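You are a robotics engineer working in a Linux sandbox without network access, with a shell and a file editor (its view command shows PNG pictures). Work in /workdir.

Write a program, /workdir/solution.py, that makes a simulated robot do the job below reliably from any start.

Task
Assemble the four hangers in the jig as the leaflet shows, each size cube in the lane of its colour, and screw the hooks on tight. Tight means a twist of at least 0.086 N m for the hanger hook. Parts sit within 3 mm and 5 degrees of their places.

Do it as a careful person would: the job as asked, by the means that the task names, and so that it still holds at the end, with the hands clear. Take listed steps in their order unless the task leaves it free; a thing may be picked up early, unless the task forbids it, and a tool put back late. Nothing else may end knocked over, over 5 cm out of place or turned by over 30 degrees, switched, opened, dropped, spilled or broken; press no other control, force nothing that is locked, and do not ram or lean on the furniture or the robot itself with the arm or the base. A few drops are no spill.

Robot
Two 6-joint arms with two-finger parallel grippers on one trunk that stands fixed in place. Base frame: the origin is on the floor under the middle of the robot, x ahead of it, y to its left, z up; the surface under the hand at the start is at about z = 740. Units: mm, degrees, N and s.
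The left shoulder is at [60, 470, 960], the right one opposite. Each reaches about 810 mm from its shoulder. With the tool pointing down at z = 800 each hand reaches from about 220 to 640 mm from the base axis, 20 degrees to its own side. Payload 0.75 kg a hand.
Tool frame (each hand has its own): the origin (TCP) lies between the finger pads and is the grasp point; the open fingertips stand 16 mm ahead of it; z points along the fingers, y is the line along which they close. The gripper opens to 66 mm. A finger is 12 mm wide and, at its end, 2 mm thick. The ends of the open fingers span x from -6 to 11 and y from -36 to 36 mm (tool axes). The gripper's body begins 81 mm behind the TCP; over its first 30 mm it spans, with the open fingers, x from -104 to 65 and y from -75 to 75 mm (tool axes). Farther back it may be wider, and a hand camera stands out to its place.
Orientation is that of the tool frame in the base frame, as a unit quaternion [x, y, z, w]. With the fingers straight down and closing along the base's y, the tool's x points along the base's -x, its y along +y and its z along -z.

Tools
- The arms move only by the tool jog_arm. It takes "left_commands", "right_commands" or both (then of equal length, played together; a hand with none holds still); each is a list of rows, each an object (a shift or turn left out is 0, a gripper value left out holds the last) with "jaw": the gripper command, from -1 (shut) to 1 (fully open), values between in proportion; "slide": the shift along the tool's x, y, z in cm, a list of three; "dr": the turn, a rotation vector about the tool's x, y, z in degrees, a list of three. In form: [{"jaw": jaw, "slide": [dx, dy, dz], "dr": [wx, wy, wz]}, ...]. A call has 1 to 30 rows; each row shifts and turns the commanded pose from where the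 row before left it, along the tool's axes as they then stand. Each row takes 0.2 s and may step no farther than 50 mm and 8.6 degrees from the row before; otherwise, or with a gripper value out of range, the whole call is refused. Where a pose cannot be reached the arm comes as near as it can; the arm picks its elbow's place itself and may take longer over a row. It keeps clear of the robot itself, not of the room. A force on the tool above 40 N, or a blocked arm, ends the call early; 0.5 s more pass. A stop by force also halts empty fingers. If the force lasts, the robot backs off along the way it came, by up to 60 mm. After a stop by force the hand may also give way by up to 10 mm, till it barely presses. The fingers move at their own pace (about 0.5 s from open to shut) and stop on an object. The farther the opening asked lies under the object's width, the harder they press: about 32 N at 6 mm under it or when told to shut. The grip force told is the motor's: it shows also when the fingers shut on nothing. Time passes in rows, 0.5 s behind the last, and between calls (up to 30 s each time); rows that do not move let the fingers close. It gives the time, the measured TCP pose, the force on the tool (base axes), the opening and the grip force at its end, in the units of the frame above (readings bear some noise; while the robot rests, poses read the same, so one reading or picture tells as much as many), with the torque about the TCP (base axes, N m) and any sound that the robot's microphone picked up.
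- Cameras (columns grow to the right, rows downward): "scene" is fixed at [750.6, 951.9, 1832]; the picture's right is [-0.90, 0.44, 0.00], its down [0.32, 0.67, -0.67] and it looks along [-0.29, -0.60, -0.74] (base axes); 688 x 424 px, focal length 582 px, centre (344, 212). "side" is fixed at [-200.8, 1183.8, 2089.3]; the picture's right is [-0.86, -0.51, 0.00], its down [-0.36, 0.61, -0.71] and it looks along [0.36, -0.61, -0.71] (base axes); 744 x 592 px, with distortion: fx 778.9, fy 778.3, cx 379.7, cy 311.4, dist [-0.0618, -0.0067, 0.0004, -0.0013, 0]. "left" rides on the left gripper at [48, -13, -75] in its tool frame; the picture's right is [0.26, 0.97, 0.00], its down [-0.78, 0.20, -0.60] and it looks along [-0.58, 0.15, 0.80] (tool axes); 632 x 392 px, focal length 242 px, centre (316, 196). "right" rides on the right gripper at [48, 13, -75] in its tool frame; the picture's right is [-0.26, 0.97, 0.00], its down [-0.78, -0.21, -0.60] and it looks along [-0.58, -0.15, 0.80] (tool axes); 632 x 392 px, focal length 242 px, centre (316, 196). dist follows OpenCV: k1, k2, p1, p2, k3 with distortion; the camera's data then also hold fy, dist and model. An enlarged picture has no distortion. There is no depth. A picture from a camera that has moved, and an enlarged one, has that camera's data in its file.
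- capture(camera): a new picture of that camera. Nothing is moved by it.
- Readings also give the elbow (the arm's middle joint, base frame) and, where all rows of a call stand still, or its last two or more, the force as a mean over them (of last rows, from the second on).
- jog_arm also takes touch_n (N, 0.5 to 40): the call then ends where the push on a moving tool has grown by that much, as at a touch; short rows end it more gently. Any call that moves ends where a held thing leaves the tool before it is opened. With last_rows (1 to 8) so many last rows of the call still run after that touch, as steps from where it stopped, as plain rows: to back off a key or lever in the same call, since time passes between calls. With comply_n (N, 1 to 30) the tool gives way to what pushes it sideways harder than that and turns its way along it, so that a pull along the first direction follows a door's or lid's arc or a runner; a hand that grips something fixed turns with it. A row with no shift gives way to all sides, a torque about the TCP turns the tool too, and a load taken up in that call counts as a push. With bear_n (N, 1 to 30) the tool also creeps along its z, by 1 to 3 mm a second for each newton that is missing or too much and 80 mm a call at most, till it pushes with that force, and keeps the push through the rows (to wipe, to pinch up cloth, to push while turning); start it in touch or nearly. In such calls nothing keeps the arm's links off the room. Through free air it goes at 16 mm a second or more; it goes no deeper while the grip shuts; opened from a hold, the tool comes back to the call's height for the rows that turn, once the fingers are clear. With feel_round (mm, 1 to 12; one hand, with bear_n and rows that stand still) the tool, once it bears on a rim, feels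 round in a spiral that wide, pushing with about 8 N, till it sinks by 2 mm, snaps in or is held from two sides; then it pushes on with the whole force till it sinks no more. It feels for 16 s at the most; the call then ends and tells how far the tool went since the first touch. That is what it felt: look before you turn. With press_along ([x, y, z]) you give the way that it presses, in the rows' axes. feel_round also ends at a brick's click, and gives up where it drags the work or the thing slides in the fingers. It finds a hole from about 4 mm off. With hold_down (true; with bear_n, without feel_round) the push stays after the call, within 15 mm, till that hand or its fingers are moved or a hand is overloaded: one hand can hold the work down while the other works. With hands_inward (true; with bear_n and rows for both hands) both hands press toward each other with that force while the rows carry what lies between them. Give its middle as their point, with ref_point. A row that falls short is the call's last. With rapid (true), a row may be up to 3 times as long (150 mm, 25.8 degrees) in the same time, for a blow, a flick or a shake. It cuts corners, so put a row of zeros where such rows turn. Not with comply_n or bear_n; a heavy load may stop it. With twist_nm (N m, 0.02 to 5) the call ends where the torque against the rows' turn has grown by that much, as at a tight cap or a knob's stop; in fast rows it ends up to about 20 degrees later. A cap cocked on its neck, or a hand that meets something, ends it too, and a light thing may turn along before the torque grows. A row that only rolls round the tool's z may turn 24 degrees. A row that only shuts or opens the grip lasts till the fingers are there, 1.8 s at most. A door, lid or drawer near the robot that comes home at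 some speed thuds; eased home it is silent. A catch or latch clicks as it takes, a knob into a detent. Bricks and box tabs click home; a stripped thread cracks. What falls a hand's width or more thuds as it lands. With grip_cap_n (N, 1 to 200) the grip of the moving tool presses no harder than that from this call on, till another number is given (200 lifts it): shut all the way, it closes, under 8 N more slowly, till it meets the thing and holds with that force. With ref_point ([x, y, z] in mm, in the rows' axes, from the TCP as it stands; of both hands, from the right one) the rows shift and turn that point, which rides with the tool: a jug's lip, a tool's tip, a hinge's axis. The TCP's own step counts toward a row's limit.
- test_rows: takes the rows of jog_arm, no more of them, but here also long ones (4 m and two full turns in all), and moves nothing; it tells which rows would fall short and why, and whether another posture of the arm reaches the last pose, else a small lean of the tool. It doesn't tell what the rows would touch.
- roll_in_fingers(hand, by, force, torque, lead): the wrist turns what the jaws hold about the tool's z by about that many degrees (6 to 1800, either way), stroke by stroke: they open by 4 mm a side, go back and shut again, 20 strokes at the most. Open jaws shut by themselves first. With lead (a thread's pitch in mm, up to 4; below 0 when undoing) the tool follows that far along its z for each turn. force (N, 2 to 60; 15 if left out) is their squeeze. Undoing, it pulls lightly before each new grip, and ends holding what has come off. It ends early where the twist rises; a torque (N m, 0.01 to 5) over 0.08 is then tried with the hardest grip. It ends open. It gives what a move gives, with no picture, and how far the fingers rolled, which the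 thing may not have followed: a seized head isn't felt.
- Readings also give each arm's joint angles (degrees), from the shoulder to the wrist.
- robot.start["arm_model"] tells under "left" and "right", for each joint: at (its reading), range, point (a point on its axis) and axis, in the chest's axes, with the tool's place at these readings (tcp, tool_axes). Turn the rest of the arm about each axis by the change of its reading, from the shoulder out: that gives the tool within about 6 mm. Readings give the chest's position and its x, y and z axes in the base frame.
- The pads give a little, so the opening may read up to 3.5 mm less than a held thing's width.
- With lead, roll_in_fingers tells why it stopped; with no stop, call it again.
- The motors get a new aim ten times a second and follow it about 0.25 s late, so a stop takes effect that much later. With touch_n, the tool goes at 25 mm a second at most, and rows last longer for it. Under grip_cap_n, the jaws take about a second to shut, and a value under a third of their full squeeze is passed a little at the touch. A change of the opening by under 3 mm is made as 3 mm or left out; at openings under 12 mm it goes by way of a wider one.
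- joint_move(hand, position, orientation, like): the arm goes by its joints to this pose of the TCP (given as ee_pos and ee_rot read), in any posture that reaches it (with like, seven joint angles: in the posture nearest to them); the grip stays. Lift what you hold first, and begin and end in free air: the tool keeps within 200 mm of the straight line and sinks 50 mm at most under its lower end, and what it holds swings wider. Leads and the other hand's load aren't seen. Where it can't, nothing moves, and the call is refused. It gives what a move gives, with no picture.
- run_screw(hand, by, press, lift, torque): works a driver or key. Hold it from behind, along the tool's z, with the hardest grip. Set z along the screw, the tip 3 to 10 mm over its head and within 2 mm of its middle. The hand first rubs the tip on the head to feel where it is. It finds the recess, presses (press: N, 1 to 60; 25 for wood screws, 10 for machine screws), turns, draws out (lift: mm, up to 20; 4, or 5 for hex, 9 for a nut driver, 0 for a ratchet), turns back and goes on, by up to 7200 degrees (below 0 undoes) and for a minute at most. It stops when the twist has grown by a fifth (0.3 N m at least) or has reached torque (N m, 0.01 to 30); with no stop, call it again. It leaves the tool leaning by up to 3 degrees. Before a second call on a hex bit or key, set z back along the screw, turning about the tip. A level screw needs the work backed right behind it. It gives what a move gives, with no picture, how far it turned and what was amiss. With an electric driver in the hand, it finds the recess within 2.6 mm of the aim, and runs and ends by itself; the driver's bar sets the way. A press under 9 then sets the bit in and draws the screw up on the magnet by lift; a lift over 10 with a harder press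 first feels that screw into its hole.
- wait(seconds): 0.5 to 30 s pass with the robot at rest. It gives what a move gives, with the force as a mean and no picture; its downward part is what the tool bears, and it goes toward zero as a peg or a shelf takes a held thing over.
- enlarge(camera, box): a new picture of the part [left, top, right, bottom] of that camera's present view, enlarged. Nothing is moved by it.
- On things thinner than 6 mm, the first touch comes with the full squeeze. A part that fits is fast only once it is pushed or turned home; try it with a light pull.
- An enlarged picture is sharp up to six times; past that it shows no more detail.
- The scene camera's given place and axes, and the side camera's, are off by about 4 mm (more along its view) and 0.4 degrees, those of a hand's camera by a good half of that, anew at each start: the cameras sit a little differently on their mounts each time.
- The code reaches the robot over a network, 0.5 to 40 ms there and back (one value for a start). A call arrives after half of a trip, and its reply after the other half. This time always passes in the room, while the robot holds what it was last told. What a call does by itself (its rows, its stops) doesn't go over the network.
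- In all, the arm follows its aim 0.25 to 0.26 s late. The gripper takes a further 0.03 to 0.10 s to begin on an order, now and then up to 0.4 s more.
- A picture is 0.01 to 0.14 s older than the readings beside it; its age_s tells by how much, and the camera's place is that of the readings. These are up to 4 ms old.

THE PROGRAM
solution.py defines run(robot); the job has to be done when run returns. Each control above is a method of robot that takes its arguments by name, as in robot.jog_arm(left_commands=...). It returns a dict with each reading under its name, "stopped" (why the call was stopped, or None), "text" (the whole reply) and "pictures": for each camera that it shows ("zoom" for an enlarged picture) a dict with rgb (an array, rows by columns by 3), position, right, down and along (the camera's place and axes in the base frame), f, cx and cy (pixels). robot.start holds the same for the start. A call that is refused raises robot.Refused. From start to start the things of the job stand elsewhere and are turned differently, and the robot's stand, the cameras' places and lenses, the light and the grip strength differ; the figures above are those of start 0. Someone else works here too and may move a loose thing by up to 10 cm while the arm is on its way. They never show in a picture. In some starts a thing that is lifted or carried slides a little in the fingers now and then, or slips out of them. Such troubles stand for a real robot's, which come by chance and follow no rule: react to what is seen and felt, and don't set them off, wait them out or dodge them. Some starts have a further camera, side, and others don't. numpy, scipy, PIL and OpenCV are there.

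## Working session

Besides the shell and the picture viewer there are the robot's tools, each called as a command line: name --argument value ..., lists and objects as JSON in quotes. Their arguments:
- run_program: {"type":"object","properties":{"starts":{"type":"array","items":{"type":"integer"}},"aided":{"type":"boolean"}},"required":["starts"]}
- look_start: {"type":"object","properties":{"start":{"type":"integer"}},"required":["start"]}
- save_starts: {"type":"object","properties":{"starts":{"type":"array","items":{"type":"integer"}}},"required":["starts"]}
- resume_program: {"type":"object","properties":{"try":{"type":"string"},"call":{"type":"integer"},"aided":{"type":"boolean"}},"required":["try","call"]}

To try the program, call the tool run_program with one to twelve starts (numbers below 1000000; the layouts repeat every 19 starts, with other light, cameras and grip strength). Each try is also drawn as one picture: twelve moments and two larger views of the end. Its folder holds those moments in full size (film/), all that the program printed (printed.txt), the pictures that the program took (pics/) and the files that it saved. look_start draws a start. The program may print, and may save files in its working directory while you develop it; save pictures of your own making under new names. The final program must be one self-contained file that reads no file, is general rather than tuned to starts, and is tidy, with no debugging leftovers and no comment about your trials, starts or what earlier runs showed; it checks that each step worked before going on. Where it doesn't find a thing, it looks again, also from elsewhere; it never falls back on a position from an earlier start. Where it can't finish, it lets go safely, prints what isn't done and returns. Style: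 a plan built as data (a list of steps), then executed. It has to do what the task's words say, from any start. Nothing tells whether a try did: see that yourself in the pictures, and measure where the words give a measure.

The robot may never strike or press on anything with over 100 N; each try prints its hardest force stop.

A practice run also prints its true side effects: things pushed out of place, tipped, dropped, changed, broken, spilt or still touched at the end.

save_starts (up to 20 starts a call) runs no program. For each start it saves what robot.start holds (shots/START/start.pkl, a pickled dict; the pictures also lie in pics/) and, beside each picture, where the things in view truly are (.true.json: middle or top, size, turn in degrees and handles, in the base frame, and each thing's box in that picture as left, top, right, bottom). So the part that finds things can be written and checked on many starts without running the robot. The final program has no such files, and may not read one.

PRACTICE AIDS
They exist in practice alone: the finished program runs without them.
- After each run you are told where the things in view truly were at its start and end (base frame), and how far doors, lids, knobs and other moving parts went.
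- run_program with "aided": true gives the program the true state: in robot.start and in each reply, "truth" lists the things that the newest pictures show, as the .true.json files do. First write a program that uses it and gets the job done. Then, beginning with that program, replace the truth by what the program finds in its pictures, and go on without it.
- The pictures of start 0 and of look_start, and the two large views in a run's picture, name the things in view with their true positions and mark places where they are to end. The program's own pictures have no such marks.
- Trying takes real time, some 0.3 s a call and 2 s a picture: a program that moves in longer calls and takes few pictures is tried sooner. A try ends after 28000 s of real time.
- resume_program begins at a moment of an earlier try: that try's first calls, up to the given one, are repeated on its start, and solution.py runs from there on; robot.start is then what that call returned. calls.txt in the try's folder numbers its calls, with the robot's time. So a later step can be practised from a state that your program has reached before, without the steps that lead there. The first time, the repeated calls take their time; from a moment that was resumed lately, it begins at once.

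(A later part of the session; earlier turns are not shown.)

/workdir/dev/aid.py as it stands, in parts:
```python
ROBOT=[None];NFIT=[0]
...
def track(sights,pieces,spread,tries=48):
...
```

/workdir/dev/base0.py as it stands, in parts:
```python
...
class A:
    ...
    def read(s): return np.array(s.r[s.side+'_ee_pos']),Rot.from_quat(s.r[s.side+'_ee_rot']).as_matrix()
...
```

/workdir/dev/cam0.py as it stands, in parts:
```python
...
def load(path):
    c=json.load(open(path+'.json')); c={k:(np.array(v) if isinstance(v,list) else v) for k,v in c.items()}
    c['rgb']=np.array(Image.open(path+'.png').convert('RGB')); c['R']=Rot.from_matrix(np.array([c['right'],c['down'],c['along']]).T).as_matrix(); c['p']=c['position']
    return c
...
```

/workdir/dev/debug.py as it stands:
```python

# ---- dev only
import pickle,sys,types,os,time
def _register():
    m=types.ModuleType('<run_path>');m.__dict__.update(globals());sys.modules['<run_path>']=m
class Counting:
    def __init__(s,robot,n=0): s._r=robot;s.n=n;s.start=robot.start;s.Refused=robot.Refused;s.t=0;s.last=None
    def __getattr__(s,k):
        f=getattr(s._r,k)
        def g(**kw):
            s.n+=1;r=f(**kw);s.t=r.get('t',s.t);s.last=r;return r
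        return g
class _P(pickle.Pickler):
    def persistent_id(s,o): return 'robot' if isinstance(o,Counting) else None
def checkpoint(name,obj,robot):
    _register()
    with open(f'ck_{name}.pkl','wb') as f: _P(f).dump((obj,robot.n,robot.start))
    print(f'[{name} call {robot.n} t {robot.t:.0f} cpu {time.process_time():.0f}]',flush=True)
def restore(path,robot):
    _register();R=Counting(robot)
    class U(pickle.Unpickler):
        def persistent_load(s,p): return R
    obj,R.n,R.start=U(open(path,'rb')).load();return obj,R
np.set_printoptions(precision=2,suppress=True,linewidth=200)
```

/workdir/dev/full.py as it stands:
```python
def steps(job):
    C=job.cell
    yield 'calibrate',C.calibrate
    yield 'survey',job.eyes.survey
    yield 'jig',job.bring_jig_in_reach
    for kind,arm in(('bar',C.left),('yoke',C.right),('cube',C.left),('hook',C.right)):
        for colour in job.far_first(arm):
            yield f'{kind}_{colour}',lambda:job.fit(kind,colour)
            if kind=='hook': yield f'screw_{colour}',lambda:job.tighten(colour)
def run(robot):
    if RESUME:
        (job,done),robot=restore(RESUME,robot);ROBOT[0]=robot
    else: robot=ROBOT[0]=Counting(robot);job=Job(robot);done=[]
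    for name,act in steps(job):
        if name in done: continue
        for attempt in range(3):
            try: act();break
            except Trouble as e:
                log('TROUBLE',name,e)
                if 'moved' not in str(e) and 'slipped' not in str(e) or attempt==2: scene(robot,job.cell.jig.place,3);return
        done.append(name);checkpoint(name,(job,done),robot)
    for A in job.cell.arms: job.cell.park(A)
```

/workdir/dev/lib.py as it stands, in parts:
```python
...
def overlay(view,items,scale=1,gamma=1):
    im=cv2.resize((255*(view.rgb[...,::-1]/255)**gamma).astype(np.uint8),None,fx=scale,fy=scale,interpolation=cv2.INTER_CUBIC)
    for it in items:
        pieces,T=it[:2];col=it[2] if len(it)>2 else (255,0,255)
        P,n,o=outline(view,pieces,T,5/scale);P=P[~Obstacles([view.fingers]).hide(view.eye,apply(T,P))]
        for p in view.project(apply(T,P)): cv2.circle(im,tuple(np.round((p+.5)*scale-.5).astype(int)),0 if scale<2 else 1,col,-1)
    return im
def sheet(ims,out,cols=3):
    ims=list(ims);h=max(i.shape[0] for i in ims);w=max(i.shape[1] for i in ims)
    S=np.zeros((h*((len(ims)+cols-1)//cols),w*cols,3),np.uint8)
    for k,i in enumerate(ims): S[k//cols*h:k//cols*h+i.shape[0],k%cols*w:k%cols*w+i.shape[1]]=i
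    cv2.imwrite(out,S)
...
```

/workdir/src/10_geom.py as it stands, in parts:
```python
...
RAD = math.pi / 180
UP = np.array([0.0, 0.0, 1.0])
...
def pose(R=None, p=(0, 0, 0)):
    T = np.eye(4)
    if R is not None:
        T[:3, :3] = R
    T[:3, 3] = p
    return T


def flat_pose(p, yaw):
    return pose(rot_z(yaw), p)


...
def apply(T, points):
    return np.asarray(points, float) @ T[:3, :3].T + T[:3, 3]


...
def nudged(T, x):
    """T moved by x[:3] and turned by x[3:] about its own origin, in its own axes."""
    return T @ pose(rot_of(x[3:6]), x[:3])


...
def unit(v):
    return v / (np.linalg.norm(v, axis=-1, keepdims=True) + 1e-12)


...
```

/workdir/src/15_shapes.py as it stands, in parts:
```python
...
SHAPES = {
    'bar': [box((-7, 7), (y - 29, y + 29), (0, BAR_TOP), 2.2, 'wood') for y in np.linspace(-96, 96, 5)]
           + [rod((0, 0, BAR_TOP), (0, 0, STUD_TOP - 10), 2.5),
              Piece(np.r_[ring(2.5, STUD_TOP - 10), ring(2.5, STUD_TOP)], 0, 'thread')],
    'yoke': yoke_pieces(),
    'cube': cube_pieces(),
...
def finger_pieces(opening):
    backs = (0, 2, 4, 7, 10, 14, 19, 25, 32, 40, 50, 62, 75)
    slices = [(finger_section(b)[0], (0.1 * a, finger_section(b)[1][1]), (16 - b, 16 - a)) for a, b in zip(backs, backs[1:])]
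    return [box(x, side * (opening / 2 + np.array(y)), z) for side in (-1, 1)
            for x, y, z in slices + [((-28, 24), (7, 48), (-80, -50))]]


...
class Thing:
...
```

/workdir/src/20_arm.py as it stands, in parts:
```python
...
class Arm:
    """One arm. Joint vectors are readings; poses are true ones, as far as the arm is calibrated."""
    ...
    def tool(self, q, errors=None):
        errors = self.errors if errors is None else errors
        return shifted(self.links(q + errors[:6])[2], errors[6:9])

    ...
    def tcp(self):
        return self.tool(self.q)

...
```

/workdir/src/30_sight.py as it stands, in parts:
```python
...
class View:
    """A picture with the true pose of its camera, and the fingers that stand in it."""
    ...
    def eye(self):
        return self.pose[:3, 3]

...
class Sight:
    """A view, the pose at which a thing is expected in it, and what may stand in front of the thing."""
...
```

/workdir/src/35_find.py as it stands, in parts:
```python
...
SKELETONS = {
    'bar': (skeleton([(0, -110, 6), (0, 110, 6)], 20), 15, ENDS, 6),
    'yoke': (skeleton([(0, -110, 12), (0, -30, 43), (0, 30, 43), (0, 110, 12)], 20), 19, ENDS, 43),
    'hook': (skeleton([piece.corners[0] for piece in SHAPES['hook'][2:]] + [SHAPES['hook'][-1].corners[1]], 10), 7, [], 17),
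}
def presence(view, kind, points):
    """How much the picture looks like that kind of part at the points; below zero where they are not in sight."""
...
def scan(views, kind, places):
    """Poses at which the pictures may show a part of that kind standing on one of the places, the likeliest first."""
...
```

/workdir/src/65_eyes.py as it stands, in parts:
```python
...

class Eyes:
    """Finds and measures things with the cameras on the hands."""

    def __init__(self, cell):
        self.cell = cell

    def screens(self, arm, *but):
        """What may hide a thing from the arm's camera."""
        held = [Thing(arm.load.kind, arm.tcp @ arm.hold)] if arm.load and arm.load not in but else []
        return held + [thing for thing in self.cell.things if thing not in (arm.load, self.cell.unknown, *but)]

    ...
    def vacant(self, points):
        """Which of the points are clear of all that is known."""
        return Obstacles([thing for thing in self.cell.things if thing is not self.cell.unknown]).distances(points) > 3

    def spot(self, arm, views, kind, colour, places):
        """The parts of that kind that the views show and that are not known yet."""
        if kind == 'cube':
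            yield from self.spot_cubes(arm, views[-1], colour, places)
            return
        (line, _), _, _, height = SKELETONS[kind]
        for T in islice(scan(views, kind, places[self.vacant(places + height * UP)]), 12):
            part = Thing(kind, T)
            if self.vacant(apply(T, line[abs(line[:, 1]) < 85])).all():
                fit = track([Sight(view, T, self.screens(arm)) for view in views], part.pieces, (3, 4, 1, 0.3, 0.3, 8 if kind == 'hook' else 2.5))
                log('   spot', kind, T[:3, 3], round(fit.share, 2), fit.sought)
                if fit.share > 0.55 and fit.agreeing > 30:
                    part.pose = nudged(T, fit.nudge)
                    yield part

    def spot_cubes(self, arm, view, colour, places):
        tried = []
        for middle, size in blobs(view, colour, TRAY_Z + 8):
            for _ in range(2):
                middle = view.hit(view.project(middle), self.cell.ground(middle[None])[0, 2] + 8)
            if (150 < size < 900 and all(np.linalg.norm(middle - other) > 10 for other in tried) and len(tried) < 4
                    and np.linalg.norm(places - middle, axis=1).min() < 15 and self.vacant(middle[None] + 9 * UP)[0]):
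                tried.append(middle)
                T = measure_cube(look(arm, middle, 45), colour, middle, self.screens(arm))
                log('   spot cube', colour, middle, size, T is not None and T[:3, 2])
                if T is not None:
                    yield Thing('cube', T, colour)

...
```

```bash
cd /workdir; cut -c1-170 runs/023_start7/printed.txt | head -110
```

```text
   97   44 f1    spot bar [396.   222.01 752.  ] 0.85 253
   97   44 f2    spot bar [507.   225.01 752.  ] 0.81 228
   97   44 f3    spot bar [450.   228.01 752.  ] 0.79 256
   97   44 f4    spot bar [555.   222.01 752.  ] 0.8 229
  102   48 f7    spot cube red [284.38 252.91 760.  ] 312.1196301167365 [0. 0. 1.]
  102   49 f10    spot cube green [361.32 231.34 760.  ] 266.73491328698583 [0. 0. 1.]
  102   50 f13    spot cube blue [245.33 160.24 748.  ] 285.7923774138326 [-0.  0.  1.]
  105   53 f16    spot cube yellow [378.6  383.81 748.  ] 256.4344659796916 [0. 0. 1.]
  110   57 f17    spot yoke [ 388.69 -366.93  752.  ] 0.83 113
  113   59 f18    spot yoke [ 442.69 -375.93  752.  ] 0.83 227
  113   59 f19    spot yoke [ 499.69 -375.93  752.  ] 0.83 192
  140   74 f20    spot hook [ 309.67 -481.72  752.  ] 0.67 65
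  140   74 f21    spot hook [ 309.67 -277.72  752.  ] 0.75 52
  140   74 f22    spot hook [ 264.67 -433.72  752.  ] 0.34 60
  140   74 f23    spot hook [ 264.67 -262.72  752.  ] 0.3 40
  140   74 f24    spot hook [ 264.67 -286.72  752.  ] 0.3 41
  140   74 f25    spot hook [ 264.67 -274.72  752.  ] 0.36 41
  140   74 f26    spot hook [ 264.67 -304.72  752.  ] 0.3 40
  140   74 f27    spot hook [ 264.67 -445.72  752.  ] 0.34 64
  140   74 f28    spot hook [ 309.67 -409.72  752.  ] 0.69 48
  140   74 f29    spot hook [ 264.67 -385.72  752.  ] 0.41 52
  140   74 f30    spot hook [ 309.67 -343.72  752.  ] 0.71 47
  159   88 f30 bench [476.26 229.83   0.  ] -0.12211434037865472 missing [('yoke', '')]
[survey call 88 t 159 cpu 18]
  159   88 f30 jig costs [0.12 1.52 1.7  1.85 2.2  2.16 3.66 2.4   inf]
[jig call 88 t 159 cpu 19]
  159   88 f30 bar blue: left from [503.82 229.8  750.75] to [528.39 -73.59 766.2 ] tilt 45 45 cost 1.92
  170   93 f31    measure bar [ 1.25 -0.87 -0.16] [ 0.09 -0.03 -0.06] 0.76 410
  172   96 f32    measure bar [ 0.16 -0.09 -0.25] [ 0.11 -0.02 -0.03] 0.73 410
  176  101 f33    hold bar [0.62 0.03 1.12] [ 0.54 -0.62  0.2 ] 0.77 401 3.8
  182  104 f34    hold bar [ 0.23 -0.01 -0.67] [-0.33 -0.22  0.21] 0.78 412 3.8
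  182  105 f35    lane [0. 0. 0.] [0. 0. 0.] 0.0 0
  183  108 f36    hold bar [-0.5   0.11 -1.28] [-0.08  0.54 -0.22] 0.77 424 3.8
  187  112 f36    peck 0 -2.8 [ 0.    0.   -0.69  0.13  0.61  1.1 ] [-2.5  3.3  0.3]
  191  116 f36    peck 1 -5.8 [ 0.04 -0.35  0.75  0.06 -0.67  0.47] [ 0.7 -0.1  0.7]
  191  118 f37    hold bar [ 0.22 -0.2  -0.31] [-0.53 -0.29  0.69] 0.78 405 3.8
  191  118 f37    after thread (np.float64(0.8865050419671685), np.float64(0.015985521211949967))
  194  120 f37    down 0.4 [0.19 0.84 0.43] [-0.6 -0.5  2. ]
  198  125 f38    measure bar [ 0.83 -0.37 -0.38] [-0.03 -0.29  0.16] 0.74 431
[bar_blue call 125 t 198 cpu 23]
  198  125 f38 bar green: left from [558.59 229.41 750.9 ] to [458.39 -73.19 766.2 ] tilt 30 30 cost 1.7
  205  129 f39    measure bar [ 1.51  0.16 -1.26] [ 0.21 -0.04 -0.17] 0.72 483
  207  132 f40    measure bar [ 0.25 -0.06 -0.62] [0.08 0.16 0.06] 0.71 497
  211  137 f41    hold bar [ 1.1   0.21 -0.07] [-0.27 -1.7   0.67] 0.71 519 3.8
  218  140 f42    hold bar [-1.07 -0.02 -0.86] [ 0.33  1.24 -0.56] 0.75 531 3.8
  218  141 f43    lane [ 0.93 -0.43 -0.43] [ 0.03 -0.07  0.15] 0.88 87
  219  144 f44    hold bar [-0.22 -0.09 -0.12] [ 0.04 -0.08  0.03] 0.75 510 3.8
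  222  147 f44    peck 0 -6.0 [ 0.    0.   -0.11 -0.13 -0.43 -0.08] [ 0.7 -2.2  1.1]
  222  149 f45    hold bar [ 0.18  0.12 -0.09] [-0.5   0.05  0.09] 0.75 501 3.8
  222  149 f45    after thread (np.float64(0.7400671989158554), np.float64(0.008837611052449642))
  225  151 f45    down -0.9 [ 1.01  0.35 -0.94] [-0.5  0.6  4. ]
  229  156 f46    measure bar [ 0.86 -0.24 -0.74] [-0.12 -0.12  0.1 ] 0.76 498
[bar_green call 156 t 229 cpu 27]
  229  156 f46 bar yellow: left from [448.73 230.   750.5 ] to [388.39 -72.79 766.2 ] tilt 22 23 cost 1.6
  240  161 f47    measure bar [-1.18  0.99 -0.03] [-0.1  -0.08 -0.13] 0.76 496
  242  164 f48    measure bar [ 0.08  0.22 -0.52] [-0.    0.02  0.03] 0.77 489
  249  173 f49    hold bar [-1.14  1.24  2.25] [ 0.47  0.98 -0.19] 0.72 434 3.8
  262  177 f50    hold bar [ 0.13 -0.93 -0.31] [-0.28 -0.32  0.29] 0.73 399 3.8
  262  178 f51    lane [ 0.3  -0.99 -1.12] [-0.05  0.06 -0.11] 0.87 105
  263  181 f52    hold bar [-0.1   0.45  0.31] [-0.03  0.11  0.  ] 0.73 423 3.8
  266  183 f52    peck 0 -4.9 [ 0.    0.   -0.31  0.39  0.71  0.27] [ 0.8 -0.8 -0.7]
  266  185 f53    hold bar [-0.69 -0.14  0.19] [ 0.04  0.21 -0.11] 0.74 395 3.8
  266  185 f53    after thread (np.float64(0.5117581278979257), np.float64(0.004266564433042644))
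  268  187 f53    down -0.5 [-0.14  0.34 -0.5 ] [-0.3  0.3  1.2]
  272  192 f54    measure bar [-0.58  0.7  -0.61] [-0.22 -0.2   0.04] 0.76 494
[bar_yellow call 192 t 272 cpu 30]
  272  192 f54 bar red: left from [393.89 230.13 750.54] to [318.39 -72.39 766.2 ] tilt 15 15 cost 1.54
  283  197 f55    measure bar [-1.26  0.93 -0.9 ] [-0.07 -0.01 -0.02] 0.75 480
  285  200 f56    measure bar [-0.2   0.01 -0.47] [-0.12  0.03  0.03] 0.74 466
  293  210 f57    hold bar [-1.84  1.22  3.09] [0.6  1.46 0.  ] 0.73 402 3.8
  305  214 f58    hold bar [-0.29 -0.53 -0.83] [-0.41 -0.95  0.26] 0.74 368 3.8
  305  215 f59    lane [-1.07 -1.48  0.34] [ 0.07 -0.08  0.02] 0.79 156
  307  218 f60    hold bar [-0.23  0.28  0.09] [ 0.05  0.2  -0.09] 0.72 405 3.8
  309  220 f60    peck 0 -6.1 [ 0.    0.   -0.33  0.51 -0.45  0.39] [-0.5 -0.1  1.4]
  309  222 f61    hold bar [ 0.08 -0.12  0.31] [0.05 0.3  0.19] 0.73 382 3.8
  309  222 f61    after thread (np.float64(0.5063111280017858), np.float64(0.0063202349538793315))
  312  224 f61    down 6.4 [ 2.14 -7.04  6.37] [ 1.9 -6.5  4.1]
  314  225 f61    down 6.2 [ 2.25 -7.04  6.23] [ 0.8 -1.1  7.6]
  315  226 f61    down -4.1 [ 1.9  -1.88 -4.14] [-1.   1.1  5.4]
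  319  231 f62    measure bar [ 0.95  0.55 -1.27] [-0.67 -0.36 -0.14] 0.74 472
[bar_red call 231 t 319 cpu 33]
  319  231 f62 yoke blue: right from [ 499.17 -375.69  751.39] to [529.17 -73.13 778.2 ] tilt 20 20 cost 1.58
  331  236 f63    measure yoke [ 0.58 -1.53 -0.65] [ 0.12 -0.15 -0.46] 0.79 413
  334  239 f64    measure yoke [-0.62  0.73 -0.3 ] [0.06 0.03 0.01] 0.77 391
  340  248 f65    hold yoke [-0.44 -0.25  0.44] [-0.7  -0.17  0.1 ] 0.83 304 13.0
  346  251 f66    hold yoke [-0.18 -0.27  0.51] [-0.14  0.03 -0.02] 0.71 307 13.0
  351  255 f67    stud [ 1.04  0.57 -1.75] [-1.17  0.57 -0.  ] 0.81 235 2
  353  258 f68    hold yoke [-0.42 -0.01  0.08] [ 0.14  0.06 -0.16] 0.73 303 13.0
  359  265 f68    peck 0 -6.3 [ 0.    0.    0.66  0.08 -0.31  1.54] [1.  0.3 0.7]
  359  267 f69    hold yoke [0.21 0.28 0.19] [ 0.22 -0.01  0.04] 0.75 297 13.0
  359  267 f69    after thread (np.float64(0.33969901325518576), np.float64(0.003838336762705689))
  364  271 f69    down 0.4 [0.92 0.01 0.43] [1.8 2.2 3. ]
  368  276 f70    measure yoke [ 6.78  0.48 -2.76] [-0.97 -4.32 -0.68] 0.68 452
[yoke_blue call 276 t 368 cpu 36]
  368  276 f70 yoke green: right from [ 388.91 -374.3   752.11] to [459.81 -73.56 778.2 ] tilt 0 0 cost 1.5
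  373  280 f71    measure yoke [ 0.31 -1.14 -0.46] [ 0.02 -0.15 -0.14] 0.81 419
  376  283 f72    measure yoke [-0.02  0.16 -0.5 ] [0.03 0.01 0.02] 0.83 446
  380  289 f73    hold yoke [-0.29 -0.32  0.47] [-0.84 -0.28 -0.04] 0.85 289 13.0
  386  292 f74    hold yoke [ 0.08  0.3  -0.42] [0.32 0.56 0.11] 0.77 287 13.0
  391  296 f75    stud [ 1.62  0.14 -0.45] [-1.41  0.79  0.  ] 0.84 102 2
  393  299 f76    hold yoke [ 0.12 -0.19  0.14] [-0.   -0.3  -0.18] 0.79 289 13.0
  399  306 f76    peck 0 -4.6 [ 0.    0.   -0.28  0.43 -0.85  0.73] [0.3 0.4 0.5]
  399  308 f77    hold yoke [-0.07  0.14  0.19] [0.26 0.34 0.11] 0.79 286 13.0
  399  308 f77    after thread (np.float64(0.2846579027476226), np.float64(0.0077119084273081975))
  404  312 f77    down -0.3 [ 0.36  0.29 -0.3 ] [1.7 1.7 0.7]
  408  317 f78    measure yoke [1.03 0.31 0.12] [ 0.4  -0.36 -0.05] 0.68 392
[yoke_green call 317 t 408 cpu 39]
  408  317 f78 yoke yellow: right from [ 444.15 -375.56  751.55] to [388.6 -73.6 778.2] tilt 0 0 cost 1.5
  413  321 f79    measure yoke [ 0.24 -0.76 -0.16] [ 0.08 -0.04 -0.21] 0.83 415
  416  324 f80    measure yoke [-0.08  0.3  -0.64] [ 0.13  0.09 -0.  ] 0.84 439
```

View /workdir/runs/023_start7/film.png

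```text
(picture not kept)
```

```bash
cd /workdir; cat >> dev/aid.py <<'E'
_play=Arm.play
def _logged(s,rows,**o):
    t=ROBOT[0].t
    try: _play(s,rows,**o)
    finally:
        with open('moves.txt','a') as f: print(f'{ROBOT[0].n:4d} {s.side[0]} {sys._getframe(2).f_code.co_name[:7]:7s} n{len(rows):2d} dt{ROBOT[0].t-t:4.1f} q',(s.q/RAD).round(1),'miss',((s.q-s.wish)/RAD).round(2),'mm',(s.tcp[:3,3]-s.tool(s.wish)[:3,3]).round(1),'F',s.force,file=f)
Arm.play=_logged
_lookd=look
def look(arm,target=None,span=None):
    v=_lookd(arm,target,span)
    if sys._getframe(1).f_code.co_name=='scout':
        with open('scouts.pkl','ab') as o: pickle.dump(dict(call=ROBOT[0].n,rgb=v.rgb.astype(np.uint8),f=v.f,c=v.centre+.5,pose=v.pose,tcp=arm.tcp,opening=arm.opening),o)
    return v
E
sed -n '38,42p;155,158p' runs/023_start7/calls.txt; ls runs/023_start7/pics | sed -n '1,40p' | tr '\n' ' '; cat runs/023_start7/pics/$(ls runs/023_start7/pics | grep json | sed -n 12p)
```

```text
38 86.4 s capture
39 90.8 s jog_arm
40 91.5 s jog_arm
41 94.3 s jog_arm
42 94.3 s capture
155 229.2 s enlarge
156 229.2 s capture
157 231.0 s jog_arm
158 237.6 s jog_arm
054_left.json 054_left.png 057_left.json 057_left.png 061_left.json 061_left.png 062_zoom.json 062_zoom.png 063_zoom.json 063_zoom.png 064_zoom.json 064_zoom.png 066_left.json 066_left.png 067_zoom.json 067_zoom.png 072_right.json 072_right.png 074_right.json 074_right.png 077_right.json 077_right.png 079_right.json 079_right.png 082_right.json 082_right.png 084_right.json 084_right.png 087_right.json 087_right.png 089_right.json 089_right.png 093_right.json 093_right.png 095_right.json 095_right.png 097_right.json 097_right.png 100_right.json 100_right.png {"position": [329.5, -407.2, 988.6], "right": [-0.1847, 0.9824, 0.0269], "down": [0.6453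, 0.1006, 0.7573], "along": [0.7413, 0.1573, -0.6525], "f": 242.0, "cx": 316.0, "cy": 196.0, "age_s": 0.081}
```

```bash
cd /workdir; cat > mk.sh <<'E'
#!/bin/bash
# mk.sh probe [checkpoint-file] [last step]
cd /workdir; (cat src/*.py dev/debug.py dev/aid.py; echo "RESUME='${2:+/workdir/runs/$2}';STOP='$3'"; cat dev/$1.py) > solution.py; python3 -m py_compile solution.py
E
sed -i 's/        done.append(name);checkpoint(name,(job,done),robot)/&\n        if name==STOP: return/' dev/full.py; ./mk.sh full 020_start7/ck_calibrate.pkl survey
```

```text
(no output)
```

resume_program --try "020_start7" --call 39 --aided true

```text
start 7: the program ran to its end; ended at 163 s after 49 calls; force stops 0; side effects: none; picture: runs/024_start7/film.png
truly, at the start (base frame, mm): hanger jig middle [415.0, -70.0, 771.0], turned -90.0 degrees; hanger bar middle [385.0, 233.0, 799.0], turned -90.0 degrees; hanger yoke middle [385.0, -373.0, 781.0], turned -90.0 degrees; red size cube middle [276.0, 255.0, 760.0], turned -94.0 degrees; hanger bar middle [440.0, 233.0, 799.0], turned -90.0 degrees; hanger yoke middle [440.0, -373.0, 781.0], turned -90.0 degrees; yellow size cube middle [370.0, 386.0, 748.0], turned 120.0 degrees; hanger bar middle [495.0, 233.0, 799.0], turned -90.0 degrees; hanger yoke middle [495.0, -373.0, 781.0], turned -90.0 degrees; green size cube middle [353.0, 234.0, 760.0], turned 39.0 degrees; hanger bar middle [550.0, 233.0, 799.0], turned -90.0 degrees; hanger yoke middle [550.0, -373.0, 781.0], turned -90.0 degrees; blue size cube middle [237.0, 162.0, 748.0], turned 9.0 degrees; hanger hook middle [305.0, -275.0, 789.0], turned 0.0 degrees; hanger hook middle [305.0, -343.0, 789.0], turned 0.0 degrees; hanger hook middle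 [305.0, -411.0, 789.0], turned 0.0 degrees
truly, at the end (base frame, mm): hanger jig middle [415.0, -70.0, 771.0], turned -90.0 degrees; hanger bar middle [385.0, 233.0, 799.0], turned -90.0 degrees; hanger yoke middle [385.0, -373.0, 781.0], turned -90.0 degrees; red size cube middle [276.0, 255.0, 760.0], turned -94.0 degrees; hanger bar middle [440.0, 233.0, 799.0], turned -90.0 degrees; hanger yoke middle [440.0, -373.0, 781.0], turned -90.0 degrees; yellow size cube middle [370.0, 386.0, 748.0], turned 120.0 degrees; hanger bar middle [495.0, 233.0, 799.0], turned -90.0 degrees; hanger yoke middle [495.0, -373.0, 781.0], turned -90.0 degrees; green size cube middle [353.0, 234.0, 760.0], turned 39.0 degrees; hanger bar middle [550.0, 233.0, 799.0], turned -90.0 degrees; hanger yoke middle [550.0, -373.0, 781.0], turned -90.0 degrees; blue size cube middle [237.0, 162.0, 748.0], turned 9.0 degrees; hanger hook middle [305.0, -275.0, 789.0], turned 0.0 degrees; hanger hook middle [305.0, -343.0, 789.0], turned 0.0 degrees; hanger hook middle [305.0, -411.0, 789.0], turned 0.0 degrees
  44 f2    spot bar [504.   222.01 752.  ] 0.8 228
   97   44 f3    spot bar [450.   228.01 752.  ] 0.78 259
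   97   44 f4    spot bar [555.   225.01 752.  ] 0.79 230
  102   48 f7    spot cube red [284.44 252.55 760.  ] 317.09916051197797 [0. 0. 1.]
  102   49 f10    spot cube green [361.34 231.09 760.  ] 269.0704989375081 [-0.  0.  1.]
  102   50 f13    spot cube blue [245.11 160.29 748.  ] 286.5628965132637 [0. 0. 1.]
  105   53 f16    spot cube yellow [378.43 383.82 748.  ] 246.05187558196485 [0. 0. 1.]
  110   57 f17    spot yoke [ 388.8  -366.88  752.  ] 0.79 115
  113   59 f18    spot yoke [ 442.8  -375.88  752.  ] 0.83 227
  113   59 f19    spot yoke [ 499.8  -375.88  752.  ] 0.84 192
  142   74 f20    spot hook [ 309.78 -274.69  752.  ] 0.77 52
  142   74 f21    spot hook [ 309.78 -481.69  752.  ] 0.69 65
  142   74 f22    spot hook [ 264.78 -277.69  752.  ] 0.33 42
  142   74 f23    spot hook [ 264.78 -265.69  752.  ] 0.32 39
  142   74 f24    spot hook [ 264.78 -295.69  752.  ] 0.29 39
  142   74 f25    spot hook [ 264.78 -319.69  752.  ] 0.29 43
  142   74 f26    spot hook [ 363.78 -454.69  752.  ] 0.36 51
  142   74 f27    spot hook [ 264.78 -424.69  752.  ] 0.36 60
  142   74 f28    spot hook [ 297.78 -502.69  752.  ] 0.15 29
  142   74 f29    spot hook [ 270.78 -499.69  752.  ] 0.34 35
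  142   74 f30    spot hook [ 264.78 -250.69  752.  ] 0.34 52
  142   74 f31    spot hook [ 282.78 -502.69  752.  ] 0.2 25
  145   76 f32    spot hook [ 264.78 -277.69  752.  ] 0.34 46
  145   76 f33    spot hook [ 264.78 -265.69  752.  ] 0.32 39
  145   76 f34    spot hook [ 264.78 -304.69  752.  ] 0.3 74
  145   76 f35    spot hook [ 264.78 -424.69  752.  ] 0.32 116
  145   76 f36    spot hook [ 264.78 -289.69  752.  ] 0.36 59
  145   76 f37    spot hook [ 264.78 -250.69  752.  ] 0.34 52
  145   76 f38    spot hook [ 306.78 -412.69  752.  ] 0.68 95
  148   78 f39    spot hook [ 264.78 -424.69  752.  ] 0.36 182
  148   78 f40    spot hook [ 264.78 -442.69  752.  ] 0.35 187
  148   78 f41    spot hook [ 264.78 -271.69  752.  ] 0.35 89
  151   80 f42    spot hook [ 264.78 -442.69  752.  ] 0.33 242
  151   80 f43    spot hook [ 264.78 -424.69  752.  ] 0.35 233
  151   80 f44    spot hook [ 264.78 -385.69  752.  ] 0.35 211
  151   80 f45    spot hook [ 264.78 -361.69  752.  ] 0.36 203
  154   82 f46    spot hook [ 309.78 -343.69  752.  ] 0.69 198
  163   88 f46 bench [476.16 229.92   0.  ] -0.10666036888296351 missing [('yoke', '')]
[survey call 88 t 163 cpu 22]
```

```bash
cd /workdir; cat >> dev/lib.py <<'E'
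def scouts(run):
    out=[]
    with open(f'/workdir/runs/{run}/scouts.pkl','rb') as f:
        while True:
            try: r=pickle.load(f)
            except EOFError: return out
            v=View(dict(rgb=r['rgb'],f=r['f'],cx=r['c'][0],cy=r['c'][1]),r['pose'],np.eye(4),Thing('f',r['tcp'],pieces=finger_pieces(r['opening'])));v.call=r['call'];out.append(v)
log=lambda *a:print(*a)
E
python3 - <<'E'
exec(open('/workdir/dev/lib.py').read())
V=scouts('024_start7');print([v.call for v in V])
T=flat_pose((554,-376,752),0)
ims=[overlay(v,[(SHAPES['yoke'],T)]) for v in V[4:10]]
sheet(ims,'/tmp/s.png',3)
(line,d),bes,ends,h=SKELETONS['yoke']
for v in V[4:12]:
    print(presence(v,'yoke',apply(T,line)).round(1),presence(v,'yoke',apply(T,ends)).round(1))
    a=bes*unit(np.cross(d,apply(T,line)-v.eye))
    print('   ',np.maximum(presence(v,'yoke',apply(T,line)+a),presence(v,'yoke',apply(T,line)-a)).round(1))
E
```

```text
[42, 44, 47, 52, 57, 59, 61, 63, 65, 67, 69, 71, 74, 76, 78, 80, 82, 84, 86, 88]
[ 1.   1.   0.9  0.8  0.8  0.7  0.7  0.8  1.   1.  -1. ] [ 1.  -1.   0.3 -1. ]
    [ 1.   1.   1.   1.   1.   1.   0.8  0.1  0.1  0.  -1. ]
[ 1.   1.   0.8  0.7  0.8  0.7  0.7  0.7  1.  -1.  -1. ] [1.  1.  0.3 0. ]
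    [1.  1.  1.  1.  1.  1.  0.2 0.1 0.4 0.  0. ]
[ 0.9  1.   0.8  0.7  0.7  0.6  0.6  0.6  0.9  0.8 -1. ] [ 0.9 -1.   0.4 -1. ]
    [1.  1.  1.  1.  1.  1.  1.  0.9 0.8 1.  0.6]
[1.  0.7 0.8 0.7 0.8 0.7 0.6 0.6 0.9 0.8 0.9] [1.  1.  0.1 0. ]
    [0.  0.  1.  1.  1.  1.  0.2 0.1 0.1 0.  0. ]
[ 1.   1.   1.   0.9 -1.  -1.  -1.  -1.   1.   1.   0.9] [1.  1.  0.3 0. ]
    [ 1.   1.   1.   1.  -1.  -1.  -1.   0.   0.   0.1  0. ]
[1.  1.  1.  1.  1.  1.  0.9 1.  1.  1.  1. ] [1. 1. 0. 0.]
    [1.  1.  1.  1.  1.  1.  0.1 0.  0.  0.  0. ]
[-1.  -1.  -1.   1.   1.   1.   1.   1.   0.9  1.   1. ] [-1.  1. -1.  0.]
    [-1.  -1.  -1.   1.   1.   1.   1.   0.2  0.   0.   0. ]
[ 1.   1.   1.   1.   1.   1.   0.9  1.   1.  -1.  -1. ] [ 1.  -1.   0.1 -1. ]
    [ 1.   1.   1.   1.   1.   1.   0.2  0.   0.  -1.  -1. ]
```

View /tmp/s.png

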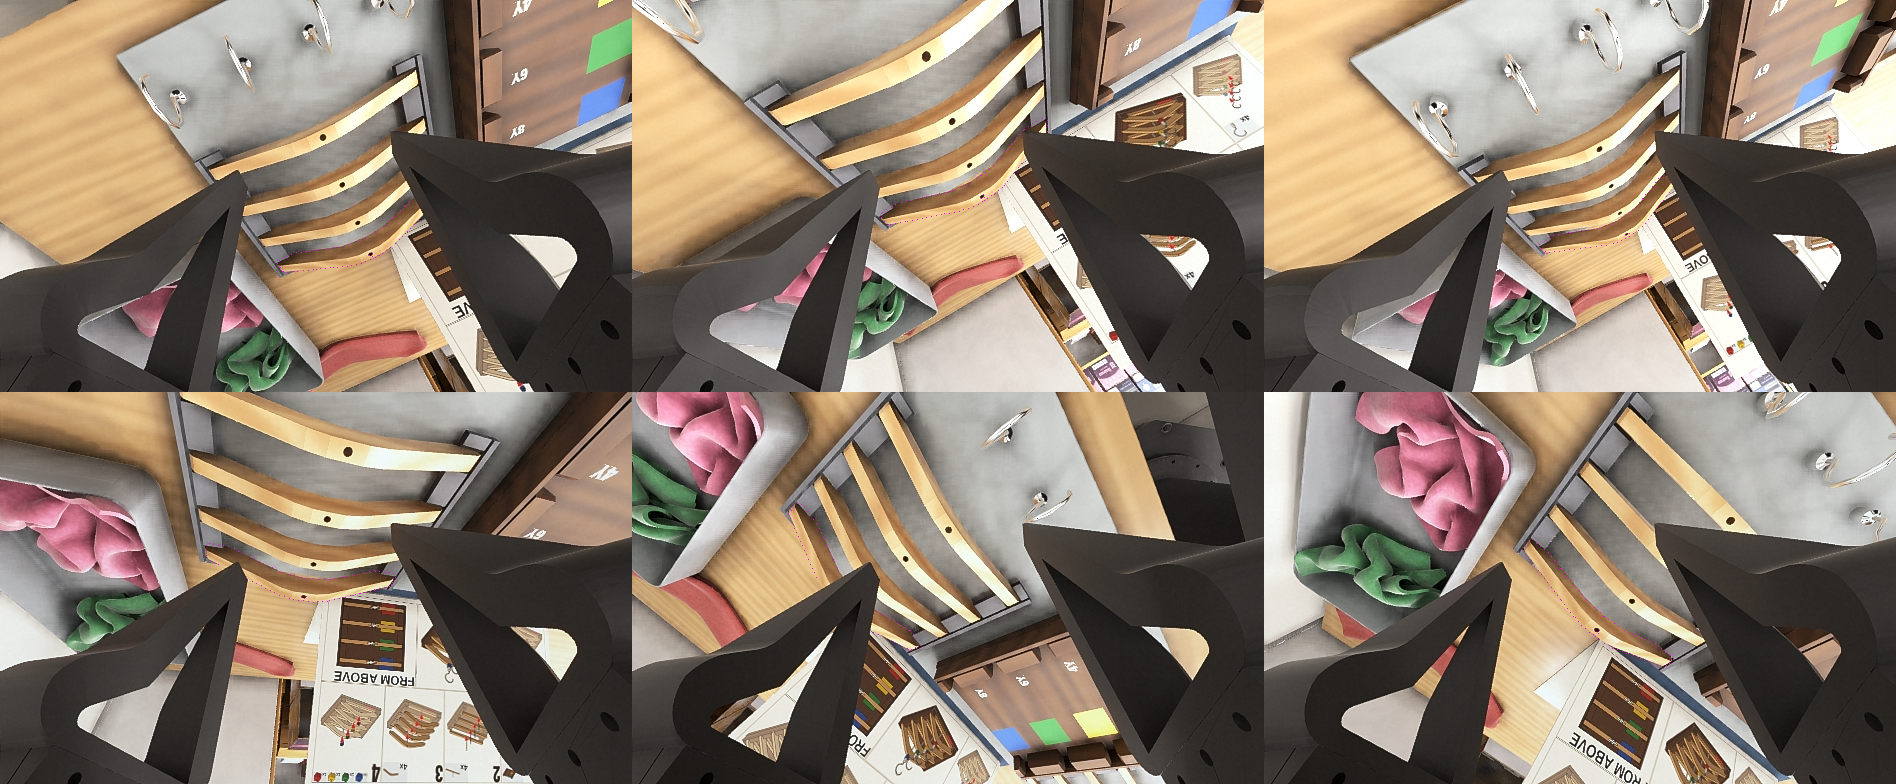

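```bash
cd /workdir; cat > /tmp/sub.py <<'E'
def sub(f,a,b):
    f='/workdir/'+f;s=open(f).read();assert s.count(a)==1,(f,a,s.count(a));open(f,'w').write(s.replace(a,b))
def cut(f,a,b,new):
    f='/workdir/'+f;s=open(f).read();i=s.index(a);j=s.index(b,i) if b else len(s);open(f,'w').write(s[:i]+new+s[j:])
E
python3 - <<'E'
exec(open('/tmp/sub.py').read())
cut('src/65_eyes.py',"        (line, _), _, _, height = SKELETONS[kind]","    def spot_cubes",'''        (line, _), _, _, height = SKELETONS[kind]
        guesses = [T for thing in self.cell.things if thing.kind == kind for T in neighbours(thing)]
        guesses += islice(scan(views, kind, places[self.vacant(places + height * UP)]), 8)
        while guesses:
            T = guesses.pop(0)
            if among(T[:3, 3], places) and self.vacant(apply(T, line[abs(line[:, 1]) < 85])).all():
                fit = track([Sight(view, T, self.screens(arm)) for view in views], SHAPES[kind],
                            (3, 4, 1, 0.3, 0.3, 8 if kind == 'hook' else 2.5))
                if fit.share > 0.5:
                    log('   spot', kind, T[:3, 3], round(fit.share, 2), fit.sought)
                if fit.share > 0.57 and fit.agreeing > 30:
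                    part = Thing(kind, nudged(T, fit.nudge))
                    guesses[:0] = neighbours(part)
                    yield part

''')
sub('src/65_eyes.py',"np.linalg.norm(places - middle, axis=1).min() < 15 and","among(middle, places) and")
sub('src/65_eyes.py','''class Eyes:''','''def among(point, places):
    return np.linalg.norm(places - point, axis=1).min() < 15


def neighbours(part):
    """The poses of the parts that would stand next to this one in its rack."""
    step = np.array([0, 68, 0] if part.kind == 'hook' else [55, 0, 0])
    return [part.pose @ pose(p=side * step) for side in (-1, 1)]


class Eyes:''')
E
./mk.sh full
```

```text
(no output)
```

run_program --starts '[7,0]' --aided true

```text
start 7: the program ran to its end; ended at 489 s after 381 calls; force stops 0; side effects: none; picture: runs/025_start7/film.png
truly, at the start (base frame, mm): hanger jig middle [415.0, -70.0, 771.0], turned -90.0 degrees; hanger bar middle [385.0, 233.0, 799.0], turned -90.0 degrees; hanger yoke middle [385.0, -373.0, 781.0], turned -90.0 degrees; red size cube middle [276.0, 255.0, 760.0], turned -94.0 degrees; hanger bar middle [440.0, 233.0, 799.0], turned -90.0 degrees; hanger yoke middle [440.0, -373.0, 781.0], turned -90.0 degrees; yellow size cube middle [370.0, 386.0, 748.0], turned 120.0 degrees; hanger bar middle [495.0, 233.0, 799.0], turned -90.0 degrees; hanger yoke middle [495.0, -373.0, 781.0], turned -90.0 degrees; green size cube middle [353.0, 234.0, 760.0], turned 39.0 degrees; hanger bar middle [550.0, 233.0, 799.0], turned -90.0 degrees; hanger yoke middle [550.0, -373.0, 781.0], turned -90.0 degrees; blue size cube middle [237.0, 162.0, 748.0], turned 9.0 degrees; hanger hook middle [305.0, -275.0, 789.0], turned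 0.0 degrees; hanger hook middle [305.0, -343.0, 789.0], turned 0.0 degrees; hanger hook middle [305.0, -411.0, 789.0], turned 0.0 degrees
truly, at the end (base frame, mm): hanger jig middle [415.0, -70.0, 771.0], turned -90.0 degrees; hanger bar middle [310.0, -70.0, 813.0], turned 90.0 degrees; hanger yoke middle [450.0, -71.0, 807.0], turned -90.0 degrees; red size cube middle [276.0, 255.0, 760.0], turned -94.0 degrees; hanger bar middle [380.0, -71.0, 813.0], turned 90.0 degrees; hanger yoke middle [520.0, -71.0, 807.0], turned 90.0 degrees; yellow size cube middle [370.0, 386.0, 748.0], turned 120.0 degrees; hanger bar middle [520.0, -70.0, 813.0], turned -90.0 degrees; hanger yoke middle [379.0, -71.0, 807.0], turned -90.0 degrees; green size cube middle [353.0, 234.0, 760.0], turned 39.0 degrees; hanger bar middle [450.0, -71.0, 813.0], turned -90.0 degrees; hanger yoke middle [309.0, -70.0, 807.0], turned -90.0 degrees; blue size cube middle [323.0, 94.0, 760.0], turned 75.0 degrees; hanger hook middle [305.0, -275.0, 789.0], turned 0.0 degrees; hanger hook middle [305.0, -343.0, 789.0], turned 0.0 degrees; hanger hook middle [305.0, -411.0, 789.0], turned 0.0 degrees
7  0.14 -0.52] [ 0.04  0.08 -0.01] 0.84 442
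  384  296 f108    hold yoke [-0.91 -0.08  0.94] [-0.08 -0.31  0.07] 0.84 288 13.0
  390  299 f109    hold yoke [ 0.43 -0.07 -0.52] [-0.    0.21 -0.  ] 0.81 291 13.0
  395  303 f110    stud [ 0.51 -1.19 -0.07] [-1.08  0.67  0.  ] 0.85 95 2
  397  306 f111    hold yoke [-0.04  0.01  0.11] [ 0.06  0.09 -0.17] 0.81 290 13.0
  400  309 f111    peck 0 -6.5 [ 0.    0.    0.11 -0.05 -1.29  0.61] [0.5 1.  0.9]
  400  311 f112    hold yoke [-0.04  0.22  0.1 ] [-0.04 -0.    0.02] 0.79 287 13.0
  400  311 f112    after thread (np.float64(0.24682798702991748), np.float64(0.0008611170786626926))
  405  315 f112    down -1.1 [ 0.34  0.65 -1.13] [1.5 0.9 4.3]
  409  320 f113    measure yoke [0.89 0.76 1.12] [ 1.45 -0.46  0.29] 0.67 401
[yoke_yellow call 320 t 409 cpu 39]
  409  320 f113 yoke red: right from [ 552.54 -376.87  752.45] to [316.9  -72.23 778.2 ] tilt 0 0 cost 1.5
  414  324 f114    measure yoke [ 0.71 -0.24 -1.2 ] [ 0.1  -0.06  0.24] 0.83 417
  417  327 f115    measure yoke [ 0.02  0.27 -0.83] [0.09 0.06 0.03] 0.82 433
  421  332 f116    hold yoke [-0.52 -0.13  0.48] [-0.77 -0.09  0.08] 0.79 285 13.0
  428  335 f117    hold yoke [ 0.3  -0.01 -0.6 ] [ 0.2   0.17 -0.2 ] 0.78 287 13.0
  432  339 f118    stud [ 0.55 -1.06  0.07] [-1.07  0.82 -0.  ] 0.86 109 2
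  434  342 f119    hold yoke [-0.2   0.17  0.21] [ 0.04 -0.16 -0.1 ] 0.78 282 13.0
  437  345 f119    peck 0 -5.7 [ 0.    0.   -0.17  0.28 -0.62  0.23] [-0.1 -0.7  0.7]
  437  347 f120    hold yoke [-0.05 -0.11  0.07] [0.11 0.11 0.06] 0.78 286 13.0
  437  347 f120    after thread (np.float64(0.17687174100604533), np.float64(0.0028456921409390663))
  442  351 f120    down -0.1 [ 0.44  0.37 -0.1 ] [-0.5 -1.1  2.2]
  446  356 f121    measure yoke [ 4.27  2.03 -3.9 ] [ 1.37 -3.02  0.04] 0.73 422
[yoke_red call 356 t 446 cpu 41]
  446  356 f121 cube blue: left from [243.94 159.73 745.48] to [329.34  91.3  760.  ] tilt 10 10 cost 5.71
  464  361 f122    measure cube [-0.1  -0.52  0.02] [ 0.15 -0.08 -0.13] 0.79 205
  466  363 f123    measure cube [-0.78 -0.05 -0.69] [-0.13 -0.03  0.67] 0.85 142
  472  369 f124    hold cube [ 0.2   0.58 -0.94] [-0.45  0.12 -0.36] 0.81 204 15.4
  477  371 f125    hold cube [-0.54 -0.1  -0.46] [-0.2  -0.54  0.01] 0.82 203 15.4
  482  376 f125    down -0.9 [ 0.12 -0.51 -0.91] [ 0.1 -0.6  0.8]
  486  380 f126    measure cube [ 0.82 -0.66 -2.9 ] [ 0.37 -0.85  0.17] 0.89 171
  486  380 f126 TROUBLE cube_blue no grip takes the part to its place

start 0: the program ran to its end; ended at 451 s after 360 calls; force stops 0; side effects: none; picture: runs/025_start0/film.png
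truly, at the start (base frame, mm): hanger jig middle [454.0, -40.0, 771.0], turned -88.0 degrees; hanger bar middle [435.0, 283.0, 799.0], turned -90.0 degrees; hanger yoke middle [435.0, -323.0, 781.0], turned -90.0 degrees; red size cube middle [382.0, 469.0, 748.0], turned 131.0 degrees; hanger bar middle [490.0, 283.0, 799.0], turned -90.0 degrees; hanger yoke middle [490.0, -323.0, 781.0], turned -90.0 degrees; yellow size cube middle [395.0, 380.0, 760.0], turned -56.0 degrees; hanger bar middle [545.0, 283.0, 799.0], turned -90.0 degrees; hanger yoke middle [545.0, -323.0, 781.0], turned -90.0 degrees; green size cube middle [389.0, 310.0, 760.0], turned -170.0 degrees; hanger bar middle [600.0, 283.0, 799.0], turned -90.0 degrees; hanger yoke middle [600.0, -323.0, 781.0], turned -90.0 degrees; blue size cube middle [359.0, 398.0, 760.0], turned 12.0 degrees; hanger hook middle [355.0, -225.0, 789.0], turned 0.0 degrees; hanger hook middle [355.0, -293.0, 789.0], turned 0.0 degrees; hanger hook middle [355.0, -361.0, 789.0], turned 0.0 degrees
truly, at the end (base frame, mm): hanger jig middle [454.0, -40.0, 771.0], turned -88.0 degrees; hanger bar middle [419.0, -41.0, 813.0], turned 92.0 degrees; hanger yoke middle [419.0, -41.0, 807.0], turned -88.0 degrees; red size cube middle [382.0, 469.0, 748.0], turned 131.0 degrees; hanger bar middle [559.0, -35.0, 813.0], turned -88.0 degrees; hanger yoke middle [559.0, -35.0, 807.0], turned 92.0 degrees; yellow size cube middle [395.0, 380.0, 760.0], turned -56.0 degrees; hanger bar middle [489.0, -39.0, 813.0], turned -87.0 degrees; hanger yoke middle [489.0, -39.0, 807.0], turned 92.0 degrees; green size cube middle [389.0, 310.0, 760.0], turned -170.0 degrees; hanger bar middle [349.0, -45.0, 813.0], turned -88.0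 degrees; hanger yoke middle [348.0, -44.0, 813.0], turned 94.0 degrees; blue size cube middle [359.0, 398.0, 760.0], turned 12.0 degrees; hanger hook middle [355.0, -225.0, 789.0], turned 0.0 degrees; hanger hook middle [355.0, -293.0, 789.0], turned 0.0 degrees; hanger hook middle [355.0, -361.0, 789.0], turned 0.0 degrees
p.float64(0.9869289229896826), np.float64(0.008424704935106496))
  353  273 f104    down 1.3 [0.84 1.35 1.25] [1.7 2.1 1.9]
  357  278 f105    measure yoke [ 0.35 -4.48  8.06] [-0.15 -1.14 -0.01] 0.78 546
[yoke_green call 278 t 357 cpu 34]
  357  278 f105 yoke yellow: right from [ 437.78 -320.09  753.11] to [422.81 -40.49 778.2 ] tilt 0 0 cost 1.5
  362  282 f106    measure yoke [ 0.08 -1.59  0.85] [ 0.14 -0.15 -0.14] 0.81 450
  365  285 f107    measure yoke [ 0.08  0.36 -0.26] [ 0.09 -0.07  0.02] 0.7 468
  370  292 f108    hold yoke [-0.58 -1.3   0.69] [-0.61 -0.21 -0.17] 0.66 477 12.8
  375  295 f109    hold yoke [ 0.25  0.39 -0.28] [ 0.17  0.41 -0.12] 0.61 481 12.8
  380  299 f110    stud [ 0.24 -1.74  0.32] [-0.19  0.17  0.  ] 0.87 80 2
  382  302 f111    hold yoke [ 0.28 -0.23 -0.21] [0.06 0.11 0.05] 0.62 481 12.8
  386  306 f111    peck 0 -4.9 [ 0.    0.   -0.11  0.12 -0.5   0.38] [0.  0.8 0.5]
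  386  308 f112    hold yoke [-0.39  0.28  0.47] [-0.   -0.11 -0.06] 0.61 477 12.8
  386  308 f112    after thread (np.float64(0.6757678177599254), np.float64(0.0021738166834106626))
  391  312 f112    down 0.3 [-0.09  0.24  0.31] [0.9 0.8 2.1]
  395  317 f113    measure yoke [ 1.5  -0.06  1.35] [ 1.06 -0.63  0.24] 0.67 422
[yoke_yellow call 317 t 395 cpu 38]
  395  317 f113 yoke red: right from [ 603.37 -318.95  753.47] to [353.27 -43.96 778.2 ] tilt 0 0 cost 1.5
  406  322 f114    measure yoke [-1.01 -2.73  0.43] [-0.35  0.23 -0.63] 0.78 437
  408  325 f115    measure yoke [-0.   -0.24 -0.5 ] [-0.26  0.1   0.1 ] 0.71 472
  413  331 f116    hold yoke [-0.78  0.5   1.2 ] [ 0.9  -0.42 -0.19] 0.75 318 12.8
  425  335 f117    hold yoke [ 2.69 -1.64 -0.98] [-0.24  0.46  0.04] 0.61 506 12.8
  430  339 f118    stud [-0.02 -2.2   0.26] [ 0.02 -0.07 -0.  ] 0.8 49 2
  432  342 f119    hold yoke [-1.94 -0.88  3.07] [1.92 1.62 0.58] 0.63 560 12.8
  435  346 f119    peck 0 -5.8 [ 0.    0.    0.14  0.23 -0.93  0.99] [-0.4  0.   1.8]
  435  348 f120    hold yoke [-0.8  -0.05  0.02] [-0.11 -0.1   0.03] 0.61 549 12.8
  435  348 f120    after thread (np.float64(0.8247084119315636), np.float64(0.0026097795392516433))
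  441  352 f120    down 2.6 [0.08 1.67 2.6 ] [-1.  -0.8  7. ]
  442  353 f120    down 2.2 [1.06 2.05 2.16] [-1.4 -1.5 13.6]
  443  354 f120    down 2.1 [1.44 2.38 2.11] [-1.7 -3.6 16.9]
  447  359 f121    measure yoke [ 1.9   3.47 -2.73] [2.2  0.97 1.01] 0.69 392
[yoke_red call 359 t 447 cpu 41]
  447  359 f121 TROUBLE cube_blue no grip takes the part to its place
```

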